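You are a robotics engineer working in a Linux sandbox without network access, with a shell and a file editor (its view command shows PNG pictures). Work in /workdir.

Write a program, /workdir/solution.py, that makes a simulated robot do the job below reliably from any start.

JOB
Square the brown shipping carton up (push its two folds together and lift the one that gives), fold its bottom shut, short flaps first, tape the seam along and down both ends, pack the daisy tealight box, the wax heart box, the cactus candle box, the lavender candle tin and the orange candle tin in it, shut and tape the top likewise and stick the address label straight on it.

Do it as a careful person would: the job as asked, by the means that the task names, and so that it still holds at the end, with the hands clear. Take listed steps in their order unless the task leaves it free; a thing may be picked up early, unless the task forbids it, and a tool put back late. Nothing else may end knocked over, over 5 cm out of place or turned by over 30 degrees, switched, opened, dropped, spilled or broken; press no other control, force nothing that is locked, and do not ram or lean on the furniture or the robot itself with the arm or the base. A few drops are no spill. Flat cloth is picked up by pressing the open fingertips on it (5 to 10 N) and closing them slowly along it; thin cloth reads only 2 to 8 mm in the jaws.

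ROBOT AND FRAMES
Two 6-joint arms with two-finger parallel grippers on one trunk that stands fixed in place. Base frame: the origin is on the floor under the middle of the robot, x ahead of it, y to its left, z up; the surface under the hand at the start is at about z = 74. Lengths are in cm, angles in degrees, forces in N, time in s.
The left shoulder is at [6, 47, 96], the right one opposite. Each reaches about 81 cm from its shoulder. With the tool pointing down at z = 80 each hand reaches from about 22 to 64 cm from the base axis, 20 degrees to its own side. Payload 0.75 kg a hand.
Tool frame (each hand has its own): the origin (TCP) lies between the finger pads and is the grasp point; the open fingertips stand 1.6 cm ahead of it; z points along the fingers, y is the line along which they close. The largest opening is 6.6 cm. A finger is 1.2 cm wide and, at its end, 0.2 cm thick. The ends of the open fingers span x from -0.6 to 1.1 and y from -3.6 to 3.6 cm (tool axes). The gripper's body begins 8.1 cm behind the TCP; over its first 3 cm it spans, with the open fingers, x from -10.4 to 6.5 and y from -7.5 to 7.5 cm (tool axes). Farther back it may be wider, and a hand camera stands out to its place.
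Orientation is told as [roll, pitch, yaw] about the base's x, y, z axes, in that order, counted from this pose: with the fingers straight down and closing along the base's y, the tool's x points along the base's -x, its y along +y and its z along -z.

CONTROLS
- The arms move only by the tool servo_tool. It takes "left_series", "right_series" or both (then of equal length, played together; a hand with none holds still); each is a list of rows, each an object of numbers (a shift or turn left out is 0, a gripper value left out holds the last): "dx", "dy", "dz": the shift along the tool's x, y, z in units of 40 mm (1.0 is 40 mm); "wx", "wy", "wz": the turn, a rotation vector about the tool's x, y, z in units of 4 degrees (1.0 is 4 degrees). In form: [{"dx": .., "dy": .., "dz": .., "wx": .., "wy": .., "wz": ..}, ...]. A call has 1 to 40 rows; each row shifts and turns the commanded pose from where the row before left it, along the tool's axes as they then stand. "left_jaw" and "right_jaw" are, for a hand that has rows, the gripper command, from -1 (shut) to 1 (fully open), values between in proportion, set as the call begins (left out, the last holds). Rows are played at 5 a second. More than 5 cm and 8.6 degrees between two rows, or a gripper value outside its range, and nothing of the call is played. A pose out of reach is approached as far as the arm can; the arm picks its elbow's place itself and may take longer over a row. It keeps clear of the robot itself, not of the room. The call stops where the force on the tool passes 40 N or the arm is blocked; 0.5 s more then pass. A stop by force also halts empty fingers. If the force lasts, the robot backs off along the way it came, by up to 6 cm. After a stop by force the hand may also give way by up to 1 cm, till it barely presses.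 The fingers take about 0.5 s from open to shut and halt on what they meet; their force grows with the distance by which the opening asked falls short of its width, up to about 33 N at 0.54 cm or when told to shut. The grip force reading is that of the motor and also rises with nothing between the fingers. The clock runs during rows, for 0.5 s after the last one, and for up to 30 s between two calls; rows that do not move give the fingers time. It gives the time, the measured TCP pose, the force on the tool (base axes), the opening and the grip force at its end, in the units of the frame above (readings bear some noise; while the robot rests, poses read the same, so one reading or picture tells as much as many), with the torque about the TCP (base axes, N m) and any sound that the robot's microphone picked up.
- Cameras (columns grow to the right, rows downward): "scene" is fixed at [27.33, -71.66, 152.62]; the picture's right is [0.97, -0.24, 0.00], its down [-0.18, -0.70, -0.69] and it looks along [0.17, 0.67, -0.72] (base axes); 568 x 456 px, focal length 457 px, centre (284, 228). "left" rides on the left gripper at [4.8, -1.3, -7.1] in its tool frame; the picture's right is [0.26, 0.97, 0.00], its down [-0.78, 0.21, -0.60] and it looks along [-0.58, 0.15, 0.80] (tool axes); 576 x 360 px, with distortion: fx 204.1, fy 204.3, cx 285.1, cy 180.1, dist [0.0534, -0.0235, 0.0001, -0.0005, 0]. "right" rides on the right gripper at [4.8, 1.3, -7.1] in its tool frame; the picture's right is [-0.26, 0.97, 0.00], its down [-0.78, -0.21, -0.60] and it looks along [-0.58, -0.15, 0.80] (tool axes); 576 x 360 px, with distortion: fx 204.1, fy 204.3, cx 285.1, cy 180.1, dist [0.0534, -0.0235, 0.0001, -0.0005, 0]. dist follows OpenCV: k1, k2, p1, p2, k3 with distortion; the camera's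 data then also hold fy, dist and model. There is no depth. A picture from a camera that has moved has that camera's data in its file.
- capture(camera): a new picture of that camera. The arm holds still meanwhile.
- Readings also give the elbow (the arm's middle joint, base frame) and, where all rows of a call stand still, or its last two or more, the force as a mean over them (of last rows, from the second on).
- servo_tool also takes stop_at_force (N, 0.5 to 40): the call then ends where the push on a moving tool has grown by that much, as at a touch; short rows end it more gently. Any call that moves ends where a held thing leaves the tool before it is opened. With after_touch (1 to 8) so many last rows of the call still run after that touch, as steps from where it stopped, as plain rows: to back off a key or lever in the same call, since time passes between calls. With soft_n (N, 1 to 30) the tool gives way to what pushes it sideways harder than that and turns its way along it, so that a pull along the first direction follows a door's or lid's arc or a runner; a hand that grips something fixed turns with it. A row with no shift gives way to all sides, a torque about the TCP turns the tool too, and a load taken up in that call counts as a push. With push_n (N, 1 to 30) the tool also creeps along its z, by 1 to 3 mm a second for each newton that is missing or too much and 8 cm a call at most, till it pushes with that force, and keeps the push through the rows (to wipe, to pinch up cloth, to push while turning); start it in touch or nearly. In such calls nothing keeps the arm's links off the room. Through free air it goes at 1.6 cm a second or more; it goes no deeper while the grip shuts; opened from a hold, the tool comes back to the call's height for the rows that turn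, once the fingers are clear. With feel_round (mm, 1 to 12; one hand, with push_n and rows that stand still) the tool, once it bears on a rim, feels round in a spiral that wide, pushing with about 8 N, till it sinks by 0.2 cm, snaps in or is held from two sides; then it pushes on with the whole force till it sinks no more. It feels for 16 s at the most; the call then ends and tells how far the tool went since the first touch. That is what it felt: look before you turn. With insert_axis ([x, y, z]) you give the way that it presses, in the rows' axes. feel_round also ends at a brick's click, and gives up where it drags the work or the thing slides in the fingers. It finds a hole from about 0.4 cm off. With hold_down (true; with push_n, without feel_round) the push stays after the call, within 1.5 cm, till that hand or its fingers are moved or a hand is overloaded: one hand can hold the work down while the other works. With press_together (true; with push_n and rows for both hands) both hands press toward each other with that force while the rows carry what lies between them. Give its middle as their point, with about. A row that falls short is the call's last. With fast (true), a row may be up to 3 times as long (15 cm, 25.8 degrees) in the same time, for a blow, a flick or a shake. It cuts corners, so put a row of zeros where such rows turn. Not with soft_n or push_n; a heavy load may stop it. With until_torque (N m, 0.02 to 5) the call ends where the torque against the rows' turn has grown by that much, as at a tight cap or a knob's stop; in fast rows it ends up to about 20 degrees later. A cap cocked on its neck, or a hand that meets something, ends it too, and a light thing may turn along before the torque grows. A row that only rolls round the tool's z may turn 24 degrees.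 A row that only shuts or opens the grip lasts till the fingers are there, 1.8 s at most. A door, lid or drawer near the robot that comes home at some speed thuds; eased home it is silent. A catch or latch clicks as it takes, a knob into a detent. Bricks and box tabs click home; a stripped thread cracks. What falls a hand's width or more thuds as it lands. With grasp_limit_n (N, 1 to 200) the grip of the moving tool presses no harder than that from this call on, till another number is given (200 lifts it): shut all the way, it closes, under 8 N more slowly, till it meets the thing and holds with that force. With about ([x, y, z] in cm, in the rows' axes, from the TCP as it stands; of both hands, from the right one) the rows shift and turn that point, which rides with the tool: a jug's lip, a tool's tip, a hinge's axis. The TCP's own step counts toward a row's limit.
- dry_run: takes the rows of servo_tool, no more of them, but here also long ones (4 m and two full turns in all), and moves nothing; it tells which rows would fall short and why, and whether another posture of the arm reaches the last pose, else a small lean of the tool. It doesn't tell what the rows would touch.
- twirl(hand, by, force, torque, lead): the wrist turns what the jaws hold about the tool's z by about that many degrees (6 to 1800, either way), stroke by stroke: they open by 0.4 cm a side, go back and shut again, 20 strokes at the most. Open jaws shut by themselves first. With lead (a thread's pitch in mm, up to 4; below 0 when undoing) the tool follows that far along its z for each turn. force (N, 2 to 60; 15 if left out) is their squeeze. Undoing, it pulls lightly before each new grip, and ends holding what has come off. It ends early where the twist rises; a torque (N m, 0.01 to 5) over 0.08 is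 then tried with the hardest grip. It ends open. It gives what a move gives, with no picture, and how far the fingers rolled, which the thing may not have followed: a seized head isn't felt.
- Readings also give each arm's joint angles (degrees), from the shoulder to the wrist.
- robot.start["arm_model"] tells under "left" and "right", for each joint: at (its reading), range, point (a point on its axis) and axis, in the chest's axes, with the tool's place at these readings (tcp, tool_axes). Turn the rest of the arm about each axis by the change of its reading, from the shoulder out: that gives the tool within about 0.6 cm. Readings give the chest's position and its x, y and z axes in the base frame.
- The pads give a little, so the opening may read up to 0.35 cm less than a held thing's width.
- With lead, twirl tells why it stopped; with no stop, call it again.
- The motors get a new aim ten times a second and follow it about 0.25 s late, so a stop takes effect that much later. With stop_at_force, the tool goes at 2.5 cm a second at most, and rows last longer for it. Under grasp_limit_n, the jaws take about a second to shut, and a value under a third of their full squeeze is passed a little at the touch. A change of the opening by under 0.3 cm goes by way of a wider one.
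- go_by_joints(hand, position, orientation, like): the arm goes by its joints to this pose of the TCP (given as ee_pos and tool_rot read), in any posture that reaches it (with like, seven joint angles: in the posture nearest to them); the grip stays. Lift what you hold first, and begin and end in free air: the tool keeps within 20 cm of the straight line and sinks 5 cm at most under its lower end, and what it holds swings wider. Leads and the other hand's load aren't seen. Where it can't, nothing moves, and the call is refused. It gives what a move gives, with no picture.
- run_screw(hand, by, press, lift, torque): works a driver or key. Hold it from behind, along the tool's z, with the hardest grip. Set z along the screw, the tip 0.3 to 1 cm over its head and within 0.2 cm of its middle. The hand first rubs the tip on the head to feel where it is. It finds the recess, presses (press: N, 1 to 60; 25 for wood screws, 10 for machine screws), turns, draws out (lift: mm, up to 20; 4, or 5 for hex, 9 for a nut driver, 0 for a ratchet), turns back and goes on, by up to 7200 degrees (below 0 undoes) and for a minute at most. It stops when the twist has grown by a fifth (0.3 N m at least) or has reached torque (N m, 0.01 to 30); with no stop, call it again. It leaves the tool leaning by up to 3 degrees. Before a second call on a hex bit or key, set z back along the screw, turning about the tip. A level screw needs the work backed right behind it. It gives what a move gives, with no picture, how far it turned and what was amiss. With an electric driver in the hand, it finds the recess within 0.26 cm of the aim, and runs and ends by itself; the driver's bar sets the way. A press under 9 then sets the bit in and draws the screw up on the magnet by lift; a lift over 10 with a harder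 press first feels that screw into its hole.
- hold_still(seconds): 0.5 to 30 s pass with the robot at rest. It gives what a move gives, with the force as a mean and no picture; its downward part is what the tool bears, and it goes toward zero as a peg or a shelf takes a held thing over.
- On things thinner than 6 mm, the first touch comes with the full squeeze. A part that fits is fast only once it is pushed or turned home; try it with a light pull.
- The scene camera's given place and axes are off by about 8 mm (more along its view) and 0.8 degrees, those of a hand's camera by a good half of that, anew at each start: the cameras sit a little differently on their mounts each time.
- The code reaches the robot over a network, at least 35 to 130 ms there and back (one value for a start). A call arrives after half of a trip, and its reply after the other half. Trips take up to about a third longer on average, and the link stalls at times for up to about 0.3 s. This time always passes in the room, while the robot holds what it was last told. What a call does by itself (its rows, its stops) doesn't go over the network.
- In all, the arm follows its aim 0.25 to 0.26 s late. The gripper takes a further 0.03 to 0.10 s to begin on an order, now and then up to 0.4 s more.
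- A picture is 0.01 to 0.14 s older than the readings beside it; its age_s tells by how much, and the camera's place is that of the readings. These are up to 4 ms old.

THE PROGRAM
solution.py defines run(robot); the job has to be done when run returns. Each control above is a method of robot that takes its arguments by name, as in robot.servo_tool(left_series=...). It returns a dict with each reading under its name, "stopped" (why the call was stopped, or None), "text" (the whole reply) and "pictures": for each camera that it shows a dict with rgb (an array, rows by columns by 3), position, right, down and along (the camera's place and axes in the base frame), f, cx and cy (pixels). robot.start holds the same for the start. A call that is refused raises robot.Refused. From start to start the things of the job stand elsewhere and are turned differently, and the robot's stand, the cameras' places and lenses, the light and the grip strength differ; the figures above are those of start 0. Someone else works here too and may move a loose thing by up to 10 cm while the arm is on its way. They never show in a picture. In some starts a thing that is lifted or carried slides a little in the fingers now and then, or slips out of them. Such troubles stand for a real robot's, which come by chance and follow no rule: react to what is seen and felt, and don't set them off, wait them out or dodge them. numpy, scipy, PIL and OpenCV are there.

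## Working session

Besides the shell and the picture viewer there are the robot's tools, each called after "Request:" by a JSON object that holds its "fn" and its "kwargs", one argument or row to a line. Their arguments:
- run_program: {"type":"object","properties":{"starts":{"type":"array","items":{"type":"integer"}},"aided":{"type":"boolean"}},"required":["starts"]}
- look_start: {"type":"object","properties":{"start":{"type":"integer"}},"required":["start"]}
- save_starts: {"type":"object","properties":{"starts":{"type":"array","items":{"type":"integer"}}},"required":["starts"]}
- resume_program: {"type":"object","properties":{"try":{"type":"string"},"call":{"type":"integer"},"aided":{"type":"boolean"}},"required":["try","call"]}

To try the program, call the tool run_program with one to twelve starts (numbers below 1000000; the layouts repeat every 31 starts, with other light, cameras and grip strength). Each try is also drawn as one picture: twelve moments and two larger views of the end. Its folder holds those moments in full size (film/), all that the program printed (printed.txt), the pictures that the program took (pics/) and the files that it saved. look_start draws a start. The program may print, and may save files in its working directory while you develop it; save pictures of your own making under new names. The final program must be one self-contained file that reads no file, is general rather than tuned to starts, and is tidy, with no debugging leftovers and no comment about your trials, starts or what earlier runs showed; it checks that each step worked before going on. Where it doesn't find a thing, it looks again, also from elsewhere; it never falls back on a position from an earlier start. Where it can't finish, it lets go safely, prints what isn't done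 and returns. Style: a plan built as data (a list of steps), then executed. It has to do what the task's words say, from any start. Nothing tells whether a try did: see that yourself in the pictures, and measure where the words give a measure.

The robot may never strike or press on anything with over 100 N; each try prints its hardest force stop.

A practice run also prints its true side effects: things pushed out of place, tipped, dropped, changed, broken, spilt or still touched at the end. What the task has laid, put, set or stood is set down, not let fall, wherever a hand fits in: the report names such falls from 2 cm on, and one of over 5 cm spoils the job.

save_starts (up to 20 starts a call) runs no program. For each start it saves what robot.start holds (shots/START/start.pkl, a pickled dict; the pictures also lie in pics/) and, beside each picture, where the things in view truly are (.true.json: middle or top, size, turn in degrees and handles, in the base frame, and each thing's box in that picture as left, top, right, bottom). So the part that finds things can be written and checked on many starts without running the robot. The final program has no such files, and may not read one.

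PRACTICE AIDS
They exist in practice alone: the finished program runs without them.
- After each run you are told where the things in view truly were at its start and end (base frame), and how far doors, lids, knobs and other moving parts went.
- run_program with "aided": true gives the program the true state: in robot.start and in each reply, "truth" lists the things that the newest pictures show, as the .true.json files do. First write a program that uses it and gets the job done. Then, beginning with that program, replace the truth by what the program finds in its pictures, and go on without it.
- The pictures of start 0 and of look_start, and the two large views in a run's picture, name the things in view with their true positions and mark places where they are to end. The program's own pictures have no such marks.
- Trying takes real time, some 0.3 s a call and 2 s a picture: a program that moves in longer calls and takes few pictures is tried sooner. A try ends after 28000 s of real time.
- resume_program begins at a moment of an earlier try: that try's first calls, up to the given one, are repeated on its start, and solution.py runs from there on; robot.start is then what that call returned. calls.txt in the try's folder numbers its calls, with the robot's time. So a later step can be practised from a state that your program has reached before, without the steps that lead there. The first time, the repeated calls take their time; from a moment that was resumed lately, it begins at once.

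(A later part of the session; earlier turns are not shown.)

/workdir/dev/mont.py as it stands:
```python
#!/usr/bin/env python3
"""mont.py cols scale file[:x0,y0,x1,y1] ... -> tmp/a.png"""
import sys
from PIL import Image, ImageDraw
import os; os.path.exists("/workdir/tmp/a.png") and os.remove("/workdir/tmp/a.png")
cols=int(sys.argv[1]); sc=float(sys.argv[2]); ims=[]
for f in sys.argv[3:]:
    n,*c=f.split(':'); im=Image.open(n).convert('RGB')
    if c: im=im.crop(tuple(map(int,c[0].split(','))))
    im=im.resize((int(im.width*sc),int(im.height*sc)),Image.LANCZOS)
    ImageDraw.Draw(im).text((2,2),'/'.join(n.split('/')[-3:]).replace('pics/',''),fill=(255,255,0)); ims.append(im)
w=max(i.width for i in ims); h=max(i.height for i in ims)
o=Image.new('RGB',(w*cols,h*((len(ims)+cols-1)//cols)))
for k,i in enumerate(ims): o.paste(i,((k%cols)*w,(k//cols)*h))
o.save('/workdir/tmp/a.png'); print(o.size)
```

Request:
{"fn": "resume_program", "kwargs": {
  "try": "019_start11",
  "call": 37,
  "aided": true
}}

```text
start 11: the program ran to its end; ended at 78 s after 7 calls; force stops 1, the hardest at 40 N; side effects: parcel front bottom is still touched; parcel back bottom is still touched; picture: runs/020_start11/film.png
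truly, at the start (base frame, cm): brown shipping carton middle [41.7, -11.5, 74.2], turned -84.0 degrees; daisy tealight box middle [42.2, 21.9, 75.2], turned -75.0 degrees; brown shipping carton inside top [37.3, -11.9, 82.8], turned -84.0 degrees; wax heart box middle [33.7, 25.1, 75.3], turned -82.0 degrees; cactus candle box middle [31.8, 11.5, 76.0], turned -38.0 degrees; lavender candle tin middle [46.2, 9.4, 75.9], turned -85.0 degrees; orange candle tin middle [59.5, 24.9, 75.9], turned 122.0 degrees; address label middle [57.1, 12.1, 81.5], turned -80.0 degrees; brown shipping carton left bottom flap middle [32.4, -8.9, 74.9], turned to 0.0 degrees (shut 90.0, open 0.0); brown shipping carton front bottom flap middle [32.4, -12.4, 74.2], turned to 0.0 degrees (shut 90.0, open 0.0); brown shipping carton left wall middle [41.4, -8.0, 74.9], turned to 2.0 degrees (shut 90.0, open 0.0); brown shipping carton back bottom flap middle [34.0, -29.3, 75.2], turned to 0.0 degrees (shut 90.0, open 0.0); brown shipping carton left top flap middle [50.3, -7.1, 74.9], turned to 0.0 degrees (shut 90.0, open 0.0); label feeder middle [59.7, 12.6, 77.7], turned -80.0 degrees; brown shipping carton front top flap middle [51.1, -10.6, 74.2], turned to 0.0 degrees (shut 90.0, open 0.0); brown shipping carton back wall middle [43.4, -28.4, 75.2], turned to 178.0 degrees (shut 90.0, open 0.0)
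truly, at the end (base frame, cm): brown shipping carton middle [31.2, -13.3, 87.6], turned -104.0 degrees; daisy tealight box middle [42.2, 21.9, 75.2], turned -75.0 degrees; wax heart box middle [33.7, 25.1, 75.3], turned -82.0 degrees; cactus candle box middle [31.8, 11.5, 76.0], turned -38.0 degrees; lavender candle tin middle [46.2, 9.4, 75.9], turned -85.0 degrees; orange candle tin middle [59.5, 24.9, 75.9], turned 122.0 degrees; address label middle [57.1, 12.1, 81.5], turned -80.0 degrees; brown shipping carton back bottom flap middle [47.5, -17.3, 97.1], turned to 7.6 degrees (shut 90.0, open 0.0); brown shipping carton front bottom flap middle [31.7, -13.4, 97.0], turned to 7.6 degrees (shut 90.0, open 0.0); brown shipping carton back wall middle [48.1, -17.4, 87.7], turned to 90.1 degrees (shut 90.0, open 0.0); brown shipping carton left bottom flap middle [41.5, -7.5, 93.7], turned to 72.2 degrees (shut 90.0, open 0.0); brown shipping carton right bottom flap middle [37.7, -23.2, 93.7], turned to 72.1 degrees (shut 90.0, open 0.0); brown shipping carton left wall middle [42.5, -3.5, 87.7], turned to 89.9 degrees (shut 90.0, open 0.0); brown shipping carton front top flap middle [31.3, -13.3, 78.3], turned to 0.3 degrees (shut 90.0, open 0.0); brown shipping carton back top flap middle [48.1, -17.4, 78.4], turned to 0.1 degrees (shut 90.0, open 0.0); brown shipping carton left top flap middle [42.6, -3.5, 78.7], turned to -0.0 degrees (shut 90.0, open 0.0)
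truly, parts that move: brown shipping carton left bottom flap turns from 90 (shut) to 0 (open) degrees: 0 at the start, 0 to 135.6 on the way, 72.2 at the end; brown shipping carton front bottom flap turns from 90 (shut) to 0 (open) degrees: 0 at the start, -1 to 8 on the way, 7.6 at the end; brown shipping carton left wall turns from 90 (shut) to 0 (open) degrees: 2 at the start, 2 to 91.4 on the way, 89.9 at the end; brown shipping carton back bottom flap turns from 90 (shut) to 0 (open) degrees: 0 at the start, 0 to 8 on the way, 7.6 at the end; brown shipping carton left top flap turns from 90 (shut) to 0 (open) degrees: 0 at the start, 0 to 0 on the way, -0 at the end; brown shipping carton front top flap turns from 90 (shut) to 0 (open) degrees: 0 at the start, 0 to 1.7 on the way, 0.3 at the end; brown shipping carton back wall turns from 90 (shut) to 0 (open) degrees: 178 at the start, 88.6 to 178 on the way, 90.1 at the end; brown shipping carton right bottom flap turns from 90 (shut) to 0 (open) degrees: 47 at the start, 47 to 135.5 on the way, 72.1 at the end
```

```bash
cd /workdir && dev/lg; dev/mont.py 4 .8 $(ls $(dev/last)/c0*.png | tail -4)
```

```text
#41 | l tip=[ 28. -11.4 97.9] e=[-0.2 -0.1 -0.5] F=[-7 11 -2] | r tip=[51.8 -9.6 98.4] e=[ 0.3 -0.1 -1. ] F=[18 6 2]
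#41 t=73.4 carton [31.6, -12.9, 87.6] yaw -90.0 tilt 90 | lW [40.3, -0.5, 87.6] 91.3 | lB 72 rB 72 fB 3 bB 3 fT 1
#42 30 t=75.8 carton [31.0, -13.0, 87.6] yaw -100.0 tilt 90 | lW [41.7, -2.5, 87.6] 89.9 | lB 72 rB 72 fB 8 bB 8 lT -0 fT 1
9.9
 TEXT 43 ['stopped in row 5 (left hand): the force on the tool passed its limit at 40 N (the readings are from after the stop); the commanded pose is now the measured one']
STOP stopped in row 5 (left hand): the force on the tool passed its limit at 40 N (the readings are from after the stop); the commanded pose is now the measured one
#44 | l tip=[ 29.1 -12.2 98.2] e=[0. 0. 0.] F=[ 2 -6 3] | r tip=[ 50.2 -14. 98.9] e=[0. 0. 0.] F=[-7 -5 -2]
#44 t=77.3 carton [31.2, -13.3, 87.6] yaw -104.0 tilt 90 | lW [42.5, -3.5, 87.7] 89.9 | lB 72 rB 72 fB 8 bB 8 lT -0 fT 0
ABORT stopped
(1816, 364)
```

View /workdir/tmp/a.png

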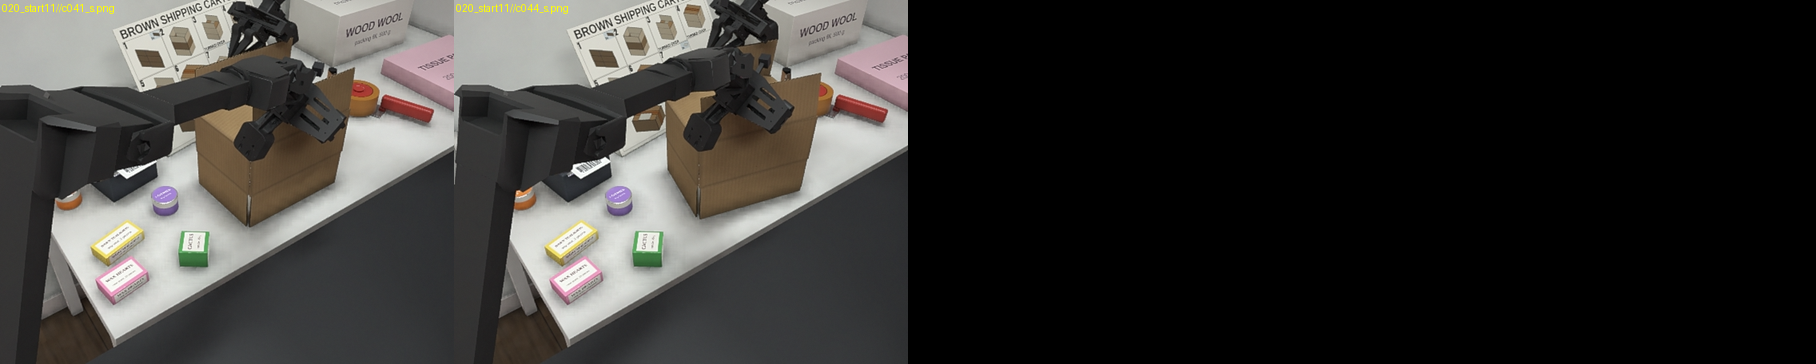

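```bash
cd /workdir && ls && ls dev runs && cat dev/mk dev/lg dev/last
```

```text
dev
pics
runs
shots
solution.py
start0
tmp
dev:
cal1.py
cal2.py
camu.py
core.py
core2.py
e1.py
e2.py
e3.py
e4.py
e5.py
e6.py
e7.py
e8.py
last
lg
lib0.py
mk
mock.py
mont.py
steps.py

runs:
002_start1
004_start23
005_start23
006_start11
007_start11
008_start11
009_start11
011_start11
011_start25
012_start11
012_start25
013_start11
014_start11
015_start11
016_start11
017_start11
018_start11
019_start11
020_start11
#!/bin/sh
cd /workdir/dev; cat core.py core2.py "$@" > ../solution.py
python3 mock.py
#!/bin/sh
cd /workdir; cat ${1:-$(dev/last)}/log.txt | sed 's/ pe gun.*\]\] / /; s/| rW[^|]*//; s/| bW[^|]*//; s/  */ /g' | cut -c1-220
#!/bin/bash
ls -d /workdir/runs/*/ | sort | tail -${1:-1} | head -1
```

```bash
cd /workdir && cat dev/core.py dev/core2.py
```

```text
import numpy as np, time, json
from scipy.spatial.transform import Rotation as Rot
np.set_printoptions(precision=2, suppress=True, linewidth=200)
R0 = np.diag([-1., 1., -1.]); HANDS=('left','right'); UP=np.array([0,0,1.])
def V(*a): return np.array(a, float)
def unit(a): a=np.asarray(a,float); return a/np.linalg.norm(a)
def rpy(r, p, y): return Rot.from_euler('xyz', [r, p, y], degrees=True).as_matrix() @ R0
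def to_rpy(R): return Rot.from_matrix(R @ R0).as_euler('xyz', degrees=True)
def rot(axis, deg): return Rot.from_rotvec(unit(axis) * np.radians(deg)).as_matrix()
def rvec(R): return np.degrees(Rot.from_matrix(R).as_rotvec())
def sind(a): return np.sin(np.radians(a))
def cosd(a): return np.cos(np.radians(a))
def frame(z, y):
    z=unit(z); y=unit(y-z*(z@y)); return np.c_[np.cross(y,z),y,z]
def tip(p,R,off=(0,0,1.6)): return (np.asarray(p,float)-R@V(*off),R)
SH={'left':V(6,47,96),'right':V(6,-47,96)}; SG={'left':-1,'right':1}
L1,L2,L3,KINK=30.59,30.0,20.0,11.3
def fk(h,q):
    """q: six angles as read"""
    s=SG[h]; Ra=rot(UP,s*q[0]); Y=V(0,1,0)
    e=SH[h]+Ra@rot(Y,q[1]+KINK)@V(0,0,L1); Rf=Ra@rot(Y,q[1]+q[2]); w=e+Rf@V(0,0,L2)
    R=Rf@rot(UP,s*q[3])@rot(Y,q[4])@rot(UP,s*q[5]); return w+R@V(0,0,L3),R
def ik(h,p,R,flip=False):
    s=SG[h]; w=p-R[:,2]*L3-SH[h]; d=np.linalg.norm(w); a=np.degrees(np.arctan2(w[1],w[0]))
    b=np.degrees(np.arccos(np.clip((d*d-L1*L1-L2*L2)/(2*L1*L2),-1,1)))
    q2=np.degrees(np.arctan2(np.hypot(w[0],w[1]),w[2])-np.arctan2(L2*sind(b),L1+L2*cosd(b)))-KINK; q3=b+KINK
    M=(rot(UP,a)@rot((0,1,0),q2+q3)).T@R
    q5=np.degrees(np.arccos(np.clip(M[2,2],-1,1))); f=-1 if flip else 1
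    q4=np.degrees(np.arctan2(f*M[1,2],f*M[0,2])); q6=np.degrees(np.arctan2(f*M[2,1],-f*M[2,0]))
    return V(s*a,q2,q3,s*q4,f*q5,s*q6),d
def blend(A,B,t):
    return A[0]+(B[0]-A[0])*t, A[1]@Rot.from_rotvec(Rot.from_matrix(A[1].T@B[1]).as_rotvec()*t).as_matrix()
def log(*a):
    with open('log.txt','a') as f: print(*a,file=f)
class Bot:
    def __init__(s, robot, n0=0, cmds=None):
        s.r = robot; s.last = robot.start; s.n = n0; s.T={}; s.hist={}
        s.cmd = {h: s.pose(h) for h in HANDS}
        if cmds:
            import pickle; s.cmd,s.T=pickle.load(open(cmds+'/cmds.pkl','rb'))[n0]
        s.took(robot.start,0)
    def took(s,r,k=1):
        import pickle
        s.last={**s.last,**r}; s.n+=k
        for t in r.get('truth') or []: s.T[t['name'].replace('brown shipping ','').replace('carton ','')]=dict(t,n=s.n)
        s.hist[s.n]=(dict(s.cmd),dict(s.T)); pickle.dump(s.hist,open('cmds.pkl','wb'))
        with open('rec.pkl','ab') as f: pickle.dump((s.n,dict(s.cmd),{k:v for k,v in r.items() if k!='pictures'}),f)
        return r
    def pose(s, h): return V(*s.last[h + '_ee_pos']), rpy(*s.last[h + '_tool_rot'])
    def q(s,h): return np.delete(V(*s.last[h+'_joint angles']),2)
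    def show(s, tag='', hs=HANDS):
        for h in hs:
            p, R = s.pose(h); c, Rc = s.cmd[h]
            log(f"#{s.n} {tag} {h[0]} t={s.last['clock']} tip={p+R[:,2]*1.6} err={p-c} aerr={rvec(R@Rc.T).round(1)} F={s.last[h+'_force']} M={s.last[h+'_moment']} w={s.last[h+'_grip_width']} q={s.q(h).round().astype(int)}")
    def rows(s, h, poses):
        p, R = s.cmd[h]; out = []
        for q, Q in poses:
            d = R.T @ (q - p) / 4; w = rvec(R.T @ Q) / 4
            out.append(dict(zip(('dx', 'dy', 'dz', 'wx', 'wy', 'wz'), map(float, np.r_[d, w])))); p, R = q, Q
        return out
    def play(s, left=None, right=None, **kw):
        n = len(left or right)
        for h, P in (('left', left), ('right', right)):
            if P:
                d=max(ik(h,*x)[1] for x in P)
                if d>59: log('REACH',h,d)
        for i in range(0, n, 40):
            a = {}
            for h, P in (('left', left), ('right', right)):
                if P: a[h + '_series'] = s.rows(h, P[i:i + 40]); s.cmd[h] = P[i:i + 40][-1]
            s.took(s.r.servo_tool(**a, **kw))
            extra=[l for l in s.last['text'].split('\n') if not l.startswith(('left_','right_','clock','chest','left joints','right joints','truth','stops so far'))]
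            if extra: log('  TEXT',s.n,[e[:400] for e in extra])
            if s.last['stopped']:
                log('STOP', s.last['stopped'])
                for h, P in (('left', left), ('right', right)):
                    if P: s.cmd[h] = s.pose(h)
                break
        return s.last
    def path(s, left=None, right=None, v=3., w=7., hold=0, **kw):
        W={h:[s.cmd[h]]+list(t) for h,t in (('left', left), ('right', right)) if t is not None}
        P={h:[] for h in W}
        for i in range(len(next(iter(W.values())))-1):
            n=1
            for h,x in W.items():
                n=max(n,int(np.ceil(np.linalg.norm(x[i+1][0]-x[i][0])/v)),int(np.ceil(np.linalg.norm(rvec(x[i][1].T@x[i+1][1]))/w)))
            for h,x in W.items(): P[h]+=[blend(x[i],x[i+1],k/n) for k in range(1,n+1)]
        for h in P: P[h]+=[P[h][-1]]*hold
        return s.play(**P,**kw)
    def move(s,left=None,right=None,**kw): return s.path(left and [left],right and [right],**kw)
    def shift(s,left=None,right=None,**kw):
        return s.move(**{h:(s.cmd[h][0]+V(*d),s.cmd[h][1]) for h,d in(('left',left),('right',right)) if d is not None},**kw)
    def jaw(s,left=None,right=None,hold=2,**kw):
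        a={}
        for h,w in(('left',left),('right',right)):
            if w is not None: a[h]=s.cmd[h]; a[h+'_jaw']=float(np.clip(w/3.3-1,-1,1))
        return s.move(**a,hold=hold,**kw)
    def cap(s, c):
        import cv2
        s.took(s.r.capture(camera=c)); p=s.last['pictures'][c]
        cv2.imwrite(f'c{s.n:03d}_{c[0]}.png',p['rgb'][...,::-1]); json.dump({k:(v.tolist() if hasattr(v,'tolist') else v) for k,v in p.items() if k!='rgb'},open(f'c{s.n:03d}_{c[0]}.json','w'))
        return p
    def carton(s,tag=''):
        T={k:t for k,t in s.T.items() if t['n']==s.n}; o=f'#{s.n} {tag} t={s.last["clock"]}'
        for k in('carton','red tape gun'):
            if k in T: t=T[k]; o+=f" {k[-6:]} {t['centre']} yaw {t['yaw']} tilt {t['tilt']} {t.get('handles','')}"
        for k in('left wall','right wall','back wall'):
            if k in T: o+=f" | {k[0]}W {T[k]['centre']} {T[k]['now']}"
        o+=' |'
        for e in('bottom','top'):
            for k in('left','right','front','back'):
                if f'{k} {e} flap' in T: o+=f" {k[0]}{e[0].upper()} {T[f'{k} {e} flap']['now']:.0f}"
        log(o)

    def gun(s,tag=''):
        t=s.T['red tape gun']; p,R=s.pose('right'); c=V(*t['centre']); h=V(*t['handles'][0])
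        log(f"#{s.n} {tag} gun(n={t['n']}) c={c} h={h} yaw={t['yaw']} tilt={t['tilt']} z={t['foot_top_z']} inhand h={R.T@(h-p)} c={R.T@(c-p)} fw={s.last['right_finger_force']}")
    def jpath(s,h,goals,dq=7.):
        q0=ik(h,*s.cmd[h])[0]; out=[]
        for g in goals:
            q1,d=ik(h,*g)
            if d>60 or abs(q1[3])>170 or abs(q1[5])>170 or q1[4]>124 or q1[4]<10: log('BAD goal',h,q1,d)
            n=int(np.ceil(np.abs(q1-q0).max()/1.))+1
            out+=[fk(h,q0+(q1-q0)*k/n) for k in range(1,n+1)]; q0=q1
        return out
    def go(s,left=None,right=None,v=3.5,w=7.5,**kw):
        P={}
        for h,g in(('left',left),('right',right)):
            if g is None: continue
            fine=s.jpath(h,g if isinstance(g,list) else [g]); cur=s.cmd[h]; o=[]
            for a,nx in zip(fine,fine[1:]):
                if np.linalg.norm(nx[0]-cur[0])>v or np.linalg.norm(rvec(cur[1].T@nx[1]))>w: o.append(a); cur=a
            P[h]=o+[fine[-1]]
        n=max(map(len,P.values()))
        return s.play(**{h:x+[x[-1]]*(n-len(x)) for h,x in P.items()},**kw)
    def gunpose(s):
        from scipy.optimize import least_squares
        t=s.T['red tape gun']; c=V(*t['centre']); h=V(*t['handles'][0]); R=s.pose('right')[1]
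        X=unit(c-h-R[:,1]*((c-h)@R[:,1])); G0=np.c_[X,np.cross(R[:,1],X),R[:,1]]
        f=lambda x:Rot.from_rotvec(x).as_matrix()@G0
        x=least_squares(lambda x:np.r_[(f(x)@V(9.33,0,1.78)-(c-h))/.05,(np.degrees(np.arccos(-f(x)[2,1]))-t['tilt'])/.4,x*5],np.zeros(3)).x
        return h,f(x)
    def roller(s,tag=''):
        h,G=s.gunpose(); p,R=s.pose('right'); r=h+G@ROL
        log(f"#{s.n} {tag} roller {r} axis {G[:,1]} X {G[:,0]} inhand {R.T@(r-p)} h {R.T@(h-p)} F={s.last['right_force']} M={s.last['right_moment']} w={s.last['right_grip_width']}")
ROL=V(23.55,0,-3.35)

import pickle, cv2
OFFS={11:{'left':V(.62,-.06,-.24,-1.15,-1.75,3.12),'right':V(-.4,.11,-.55,2.58,-2.61,2.79)},
      25:{'left':V(1.31,-.33,.32,-2.83,-2.03,2.71),'right':V(-1.26,-.2,-.26,4.55,.62,-2.56)}}
FRIC=V(.13,1.0,.45,.2,.3,.25); BIAS=V(0,-.55,0,0,0,0)
class Bot(Bot):
    def __init__(s, robot, start=11, n0=0, cmds=None):
        s.r=robot; s.last=robot.start; s.n=n0; s.T={}; s.hist={}; s.off=OFFS[start]
        s.cmd={}; s.aim={}; s.qd={}; s.fs={}
        if cmds:
            s.hist={k:x for k,x in pickle.load(open('/workdir/runs/'+cmds+'/cmds.pkl','rb')).items() if k<=n0}
            s.cmd,s.T,s.aim,s.qd,s.fs,s.last=[dict(x) for x in s.hist[n0]]
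        else:
            for h in HANDS: s.sync(h); q=s.q(h); s.aim[h]=fk(h,q-(q[1]+q[2]+q[4]-180)*V(0,.78,.22,0,0,0))[0],R0
        s.took(robot.start,0)
    def sync(s,h):
        s.aim[h]=s.read(h); s.cmd[h]=s.pose(h); s.qd[h]=s.q(h)+s.off[h]; s.fs[h]=np.zeros(6)
    def took(s,r,k=1):
        s.last={**s.last,**r}; s.n+=k
        for t in r.get('truth') or []: s.T[t['name'].replace('brown shipping ','').replace('carton ','')]=dict(t,n=s.n)
        s.hist[s.n]=[dict(x) for x in (s.cmd,s.T,s.aim,s.qd,s.fs,{k:v for k,v in s.last.items() if k not in('pictures','truth','text')})]
        with open('rec.pkl','ab') as f: pickle.dump((s.n,dict(s.cmd),{k:v for k,v in r.items() if k!='pictures'}),f)
        return r
    def save(s): pickle.dump(s.hist,open('cmds.pkl','wb'))
    def read(s,h): return V(*s.last[h + '_ee_pos']), rpy(*s.last[h + '_tool_rot'])
    def pose(s,h): return fk(h,s.q(h)+s.off[h])
    def step(s,h,pose):
        q,d=ik(h,*pose)
        if d>59.8 or q[4]<8 or q[4]>122 or max(abs(q[3]),abs(q[5]))>170: raise RuntimeError(f'REACH {h} {d} {q}')
        s.fs[h]=np.clip(s.fs[h]+(q-s.qd[h])/.25,-1,1); s.qd[h]=q; s.cmd[h]=pose
        return fk(h,q-s.off[h]+BIAS+FRIC*s.fs[h])
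    def play(s, left=None, right=None, **kw):
        A={h:[s.aim[h]]+[s.step(h,x) for x in P] for h,P in(('left',left),('right',right)) if P}
        B={h:[] for h in A}
        for i in range(len(left or right)):
            n=max(max(1,int(np.ceil(np.linalg.norm(x[i+1][0]-x[i][0])/4.9)),int(np.ceil(np.linalg.norm(rvec(x[i][1].T@x[i+1][1]))/8.4))) for x in A.values())
            for h,x in A.items(): B[h]+=[blend(x[i],x[i+1],k/n) for k in range(1,n+1)]
        for i in range(0,len(B[h]),40):
            a={}
            for h,P in B.items():
                p,R=s.aim[h]; a[h+'_series']=[]
                for q,Q in P[i:i+40]:
                    a[h+'_series'].append(dict(zip(('dx','dy','dz','wx','wy','wz'),map(float,np.r_[R.T@(q-p)/4,rvec(R.T@Q)/4])))); p,R=q,Q
                s.aim[h]=p,R
            s.took(s.r.servo_tool(**a,**kw))
            extra=[l for l in s.last['text'].split('\n') if not l.startswith(('left_','right_','clock','chest','left joints','right joints','truth','stops so far'))]
            if extra: log('  TEXT',s.n,[e[:300] for e in extra])
            if s.last['stopped'] or 'out of reach' in s.last['text']:
                log('STOP',s.last['stopped'])
                for h in B: s.sync(h)
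                if 'stop_at_force' not in kw: s.cap('scene'); s.show(); s.carton(); raise RuntimeError('stopped')
                break
        return s.last
    def show(s, tag='', hs=HANDS):
        o=f'#{s.n} {tag}'
        for h in hs:
            p,R=s.pose(h); c,Rc=s.cmd[h]
            o+=f" | {h[0]} tip={(p+R[:,2]*1.6).round(1)} e={(p-c).round(1)} F={np.round(s.last[h+'_force']).astype(int)}"
        log(o)
def run(robot):
    b=Bot(robot,**(globals().get('RESUME') or dict(start=11 if robot.start['pictures']['scene']['position'][1]>0 else 25)))
    try: main(b)
    except RuntimeError as e: log('ABORT',e)
    finally: b.save()
def cam_in_tool(h):
    sg = 1 if h == 'left' else -1
    r = V(0.2588*sg, 0.9659, 0); a = V(-0.58, 0.1554*sg, 0.80); a -= r*(a@r); a /= np.linalg.norm(a)
    return V(4.8, -1.3*sg, -7.1), np.c_[r, np.cross(a, r), a]
def look_pose(h, eye, target, side, up_deg=18):
    a = unit(target - eye); d = unit(side - a*(a@side))
    C = np.c_[np.cross(d, a), d, a] @ rot((1,0,0), -up_deg)
    c, Ct = cam_in_tool(h); R = C @ Ct.T
    return eye - R @ c, R
def box(b):
    if 'right wall' not in b.T: return V(42,-12,87.6),V(0,1,0),V(1,0,0)
    l,r=V(*b.T['left wall']['centre']),V(*b.T['right wall']['centre']); u=unit((l-r)*V(1,1,0)); return (l+r)/2,u,np.cross(u,UP)
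def both(b,f,xs,**kw):
    P=[f(x) for x in xs]; return b.play(*[[p[i] for p in P] if P[0][i] is not None else None for i in(0,1)],**kw)
def ikv(h,p,R):
    s=SG[h]; w=p-R[:,:,2]*L3-SH[h]; d=np.linalg.norm(w,axis=1); a=np.arctan2(w[:,1],w[:,0])
    b=np.arccos(np.clip((d*d-L1*L1-L2*L2)/(2*L1*L2),-1,1))
    e=np.arctan2(np.hypot(w[:,0],w[:,1]),w[:,2])-np.arctan2(L2*np.sin(b),L1+L2*np.cos(b))
    F=Rot.from_euler('ZY',np.c_[a,e+b]).as_matrix(); M=F.transpose(0,2,1)@R
    q=np.degrees(np.c_[s*a,e,b,s*np.arctan2(M[:,1,2],M[:,0,2]),np.arccos(M[:,2,2].clip(-1,1)),s*np.arctan2(M[:,2,1],-M[:,2,0])])+V(0,-KINK,KINK,0,0,0)
    return q,d,F[:,:,2]
def spheres(h,w):
    S=[(.2,s*(w/2+.5),-1.5,1.) for s in(-1,1)]+[(.1,s*(w/2+.9),-3.5,1.5) for s in(-1,1)]+[(x,s*(w/2+1.3),-6,1.5) for s in(-1,1) for x in(-1.2,1.2)]
    S+=[(x,y,-9.3,1.7) for x in(-2,2) for y in(-6,-3,0,3,6)]+[(-5,0,-12.3,2.4),(4.9,1.3*SG[h],-8.4,1.8),(0,0,-13,3.2),(0,0,-17,3.4),(0,0,-20,3.6)]
    return np.array(S+[(x,y,z,1.8) for y in(-1.2,1.2) for x,z in((-8,-12.2),(-10.2,-11.3))])
def sdf(P,bx):
    d=np.abs((P-bx[0])@bx[1])-bx[2]; return np.sqrt((np.maximum(d,0)**2).sum(-1))+np.minimum(d.max(-1),0)
ATT=np.array([rot(UP,az)@rot((0,1,0),l)@rot(UP,r-az)@R0 for l in range(0,91,6) for az in np.linspace(0,360,max(1,int(40*sind(l))),endpoint=False) for r in range(0,360,15)])
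def margin(h,p,R,obs,w):
    q,d,f=ikv(h,p,R); S=spheres(h,w); P=p[:,None]+S[:,:3]@R.transpose(0,2,1); slack=np.clip(1.5+S[:,2]*.2,0,2)
    P=np.concatenate([P,(p-R[:,:,2]*L3)[:,None]-f[:,None]*V(6,12,18)[:,None]],1); r=np.r_[S[:,3]-slack,3,3,3]
    m=np.min([(59.5-d)*.7,(q[:,4]-12)/8,(np.where(abs(q[:,5])>125,100,120)-q[:,4])/5,(140-abs(q[:,3]))/8,(165-abs(q[:,5]))/8,(68-q[:,1])/3,(P[...,2]-74-r).min(1)],0)
    for bx in obs: m=np.minimum(m,(sdf(P,bx)-r).min(1))
    return m,q
def choose(h,stages,w=0,cost=None,cands=ATT,off=(0,0,1.6),cap=1.5):
    R=cands; M=np.full(len(R),cap); q0=None
    for p,obs in stages:
        m,q=margin(h,p-R@V(*off),R,obs,w)
        if q0 is None: q0=q
        M=np.minimum(M,m)-10*(abs(q-q0).max(1)>150); k=M>=M.max()-4; R,M,q0=R[k],M[k],q0[k]
    i=np.argmax(M-(cost(R,q0) if cost else 0)); log('choose',h,M[i].round(1),q0[i].round(),'z',R[i][:,2],'x',R[i][:,0]); return R[i]
def clutter(b):
    return [(V(*t['centre']),rot(UP,t['yaw']),V(*t['size'])/2) for k,t in b.T.items() if k.endswith(('box','tin','feeder','label'))]
def angle_to(R,Q): return np.degrees(np.arccos((((R*Q).sum((1,2))-1)/2).clip(-1,1)))
def fkv(h,q):
    s=SG[h]; q=np.radians(q); A=Rot.from_euler('ZY',np.c_[s*q[:,0],q[:,1]+np.radians(KINK)]).as_matrix(); F=Rot.from_euler('ZY',np.c_[s*q[:,0],q[:,1]+q[:,2]]).as_matrix()
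    R=F@Rot.from_euler('ZYZ',q[:,3:]*V(s,1,s)).as_matrix(); return SH[h]+A[:,:,2]*L1+F[:,:,2]*L2+R[:,:,2]*L3,R,F[:,:,2]
def cloud(h,q,S):
    p,R,f=fkv(h,q); P=p[:,None]+S[:,:3]@R.transpose(0,2,1)
    return np.concatenate([P,(p-R[:,:,2]*L3)[:,None]-f[:,None]*V(5,10,15,20,25)[:,None]],1),np.r_[S[:,3],[3]*5]
def full(b,h,w=None):
    w=b.last[h+'_grip_width'] if w is None else w
    return np.r_[spheres(h,w),[(.25,s*(w/2+.2),.9,.7) for s in(-1,1)],getattr(b,'load',{}).get(h,np.zeros((0,4)))]
def clearance(h,q,S,obs,balls):
    P,r=cloud(h,q,S); m=(P[...,2]-74-r).min(1)
    for bx in obs: m=np.minimum(m,(sdf(P,bx)-r).min(1))
    from scipy.spatial.distance import cdist
    return np.minimum(m,((cdist(P.reshape(-1,3),balls[0])-balls[1]).min(1).reshape(P.shape[:2])-r).min(1))
def route(b,h,goal,obs,w=None,want=2.5):
    o=HANDS[h=='left']; P,r=cloud(o,b.qd[o][None],full(b,o)); balls=P[0],r; S=full(b,h,w)
    q0,q1=b.qd[h],ik(h,*goal)[0]; c0,c1=clearance(h,np.array([q0,q1]),S,obs,balls); W=V(1,1,.8,.35,.35,.25); rng=np.random.default_rng(0)
    def cost(vias):
        N=np.array([q0,*vias,q1]); s=np.r_[0,np.cumsum(np.linalg.norm(np.diff(N,axis=0)*W,axis=1))]; t=np.linspace(0,s[-1],int(s[-1]/2)+3)
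        Q=np.array([np.interp(t,s,x) for x in N.T]).T; need=np.minimum(want,np.minimum(c0+.15*t,c1+.15*(s[-1]-t))-.1)
        bad=np.maximum(need-clearance(h,Q,S,obs,balls),0); return s[-1]+40*bad.max()+3*bad.sum(),bad.max()
    best=np.array([q0+(q1-q0)*f for f in(.25,.75)]); bc=cost(best)
    for i in range(400):
        if bc[1]==0 and (i==0 or i>120): break
        x=best+rng.normal(size=(rng.choice([1,2]),6))*rng.choice([2,5,12])/W**.7*(rng.random((2,1))<.75); x=np.clip(x,V(-30,-40,35,-150,14,-165),V(90,66,165,150,110,165)); c=cost(x)
        if c[0]<bc[0]: best,bc=x,c
    if bc[1]>0 or min(c0,c1)<0: log('route',h,i,np.round([*bc,c0,c1],1))
    return [fk(h,q) for q in best]+[goal]
def travel(b,h,goal,obs,w=None,**kw):
    if w is not None: kw[h+'_jaw']=float(np.clip(w/3.3-1,-1,1))
    return b.go(**{h:route(b,h,goal,obs+clutter(b),w)},**kw)
def armgap(b):
    from scipy.spatial.distance import cdist
    (P,r),(Q,s)=[cloud(h,b.qd[h][None],full(b,h)) for h in HANDS]; return (cdist(P[0],Q[0])-r[:,None]-s).min().round(1)
```

```bash
cd /workdir && cat dev/steps.py dev/e7.py dev/e8.py dev/mont.py
```

```text
def square(b,amax=130):
    t=b.T['carton']; u=-V(cosd(t['yaw']),sind(t['yaw']),0); v=np.cross(u,UP); c=V(*t['centre'][:2],74)
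    A=c+12*u; B=c-12*u; C=c-29*u; F=np.c_[u,v,UP]
    R1=choose('left',[(A+.2*UP,clutter(b)+[(c+8.5*UP-u,F,V(12,13.6,8.5))]),(A+1.5*u,clutter(b)),(A+15*UP-6*u,[])],cost=lambda R,q:abs(q[:,5])/300)
    RR=frame(-UP,-v); off=(-.3,3.4,1.6)
    L=lambda p:tip(p,R1); Rr=lambda p:tip(p,RR,(-.6,0,1.6))
    b.go(left=L(A+1.5*u+10*UP),right=Rr(C-.7*u+10*UP),left_jaw=-.9,right_jaw=1)
    b.move(L(A+1.5*u+.2*UP),Rr(C-.7*u+.1*UP),v=1.5); b.show(); b.cap('scene')
    def at(a,sq=.7):
        f=max(0,a-90)
        pa=B+24*(u*cosd(f)+UP*sind(f))+UP*.2; pc=B+17*(-u*cosd(a-f)+UP*sind(a-f))+UP*(-.5); d=unit(pc-pa)
        return L(pa+d*sq*V(1,1,min(1,f/10))),Rr(pc-d*sq)
    b.move(*at(2),v=.5); both(b,at,np.linspace(2,amax,36)); b.show(); b.carton()
    both(b,at,np.linspace(amax,88,12)); b.show(); b.cap('scene'); b.carton()
    R2=frame(u,UP); p=b.cmd['right'][0]+RR@V(*off)
    both(b,lambda f:(None,tip(p,blend((p,RR),(p,R2),f)[1],off)),np.linspace(0,1,20)); b.show(); b.carton()
    lt=A-3.4*v+11.5*UP
    RL=choose('left',[(lt,clutter(b)+[(c+15*UP,F,V(12,16,20))]),(A+21*UP,[]),(A+17*UP+3*v,[]),(A+17*UP+3*v+6*u,[])],cost=lambda R,q:angle_to(R,R1)/200+R[:,:,2]@u)
    b.path(left=[L(A+.5*u+UP),tip(lt+u*.7,RL)],v=2); b.show(); b.carton()
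    lt=lt-u*1.2; r=(b.cmd['right'][0]+u*.5,R2); m=c+8.7*UP
    def turned(th,dz):
        Q=rot(u,th); return tip(m+dz*UP+Q@(lt-m),RL),(m+dz*UP+Q@(r[0]-m),Q@r[1])
    b.move(*turned(0,0),v=.5); b.show(); b.carton()
    b.move(*turned(0,9),v=1.5); both(b,lambda a:turned(a,9),np.linspace(0,90,16)[1:]); b.cap('scene'); b.carton()
    b.move(*turned(90,5),v=1); b.show(); b.carton()
    b.shift(u*4,-u*4,v=.6); b.cap('scene'); b.carton()
def main(b):
    square(b)
    c,u,v=box(b)
    RL=frame(-UP-.6*u,-v); RR=frame(-UP+.6*u,v)
    def short(a,r=5,gap=.2):
        d=lambda s:c+UP*4.7+s*u*12.15+r*(UP*cosd(a)-s*u*sind(a))+gap*(s*u*cosd(a)+UP*sind(a))
        return tip(d(1),RL,(.8,0,1.6)),tip(d(-1),RR,(.8,0,1.6))
    l,r=short(0,7,4); log(ik('left',*l),ik('right',*r))
    b.shift(UP*6+u*3,UP*8-u*3); b.go(l,r,left_jaw=1,right_jaw=1); b.move(*short(0,7,1.),v=1); b.show(); b.cap('scene'); b.carton()
    b.move(*short(0,7,.2),v=.3); b.show(); b.carton()
    for a in range(0,90,15):
        both(b,lambda x:short(x,7-x/90),np.linspace(a,a+15,5)[1:]); b.carton(a+15)
    b.show(); b.cap('scene')
    for a in (60,30,0): both(b,lambda x:short(x,6.5,.5),np.linspace(a+30,a,5)[1:]); b.carton('rel')
    b.cap('scene')
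RESUME=dict(start=11,n0=37,cmds='019_start11')
def main(b):
    c,u,v=box(b); F=np.c_[u,v,UP]; obs=[(c-UP*3,F,V(12.3,8.8,10.6))]+[(c+s*v*8.65,F,V(12,.2,13.6)) for s in(-1,1)]
    RL=frame(-UP-1.*u,-v); RR=frame(-UP+1.15*u,v)
    def long(a,r=7,gap=.2):
        d=lambda s:c+UP*5.05+s*v*8.65+r*(UP*cosd(a)-s*v*sind(a))+gap*(s*v*cosd(a)+UP*sind(a))+u*2
        return tip(d(-1),rot(u,-14*cosd(a))@RL,(0.6,-3.5,1.6)),tip(d(1),RR,(0.3,-.9*cosd(a),1.6))
    l,r=long(0,7,2.5)
    travel(b,'left',l,obs); travel(b,'right',r,obs,.3); b.move(*long(0,7,1),v=1); b.cap('scene'); b.show(); b.carton()
    for a in range(0,90,30):
        both(b,long,np.linspace(a,a+30,8)); b.carton(a+30); log(armgap(b))
    b.show(); b.cap('scene')
    b.move(left=tip(c+UP*5.9+u*4,RL),v=.7); b.carton(); log(armgap(b)); b.move(left=tip(c+UP*5.2+u*4,RL),v=.7); b.show(); b.carton()
    b.shift(right=UP*6-u*10); b.cap('scene'); b.show(); b.carton()
#!/usr/bin/env python3
"""mont.py cols scale file[:x0,y0,x1,y1] ... -> tmp/a.png"""
import sys
from PIL import Image, ImageDraw
import os; os.path.exists("/workdir/tmp/a.png") and os.remove("/workdir/tmp/a.png")
cols=int(sys.argv[1]); sc=float(sys.argv[2]); ims=[]
for f in sys.argv[3:]:
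    n,*c=f.split(':'); im=Image.open(n).convert('RGB')
    if c: im=im.crop(tuple(map(int,c[0].split(','))))
    im=im.resize((int(im.width*sc),int(im.height*sc)),Image.LANCZOS)
    ImageDraw.Draw(im).text((2,2),'/'.join(n.split('/')[-3:]).replace('pics/',''),fill=(255,255,0)); ims.append(im)
w=max(i.width for i in ims); h=max(i.height for i in ims)
o=Image.new('RGB',(w*cols,h*((len(ims)+cols-1)//cols)))
for k,i in enumerate(ims): o.paste(i,((k%cols)*w,(k//cols)*h))
o.save('/workdir/tmp/a.png'); print(o.size)
```

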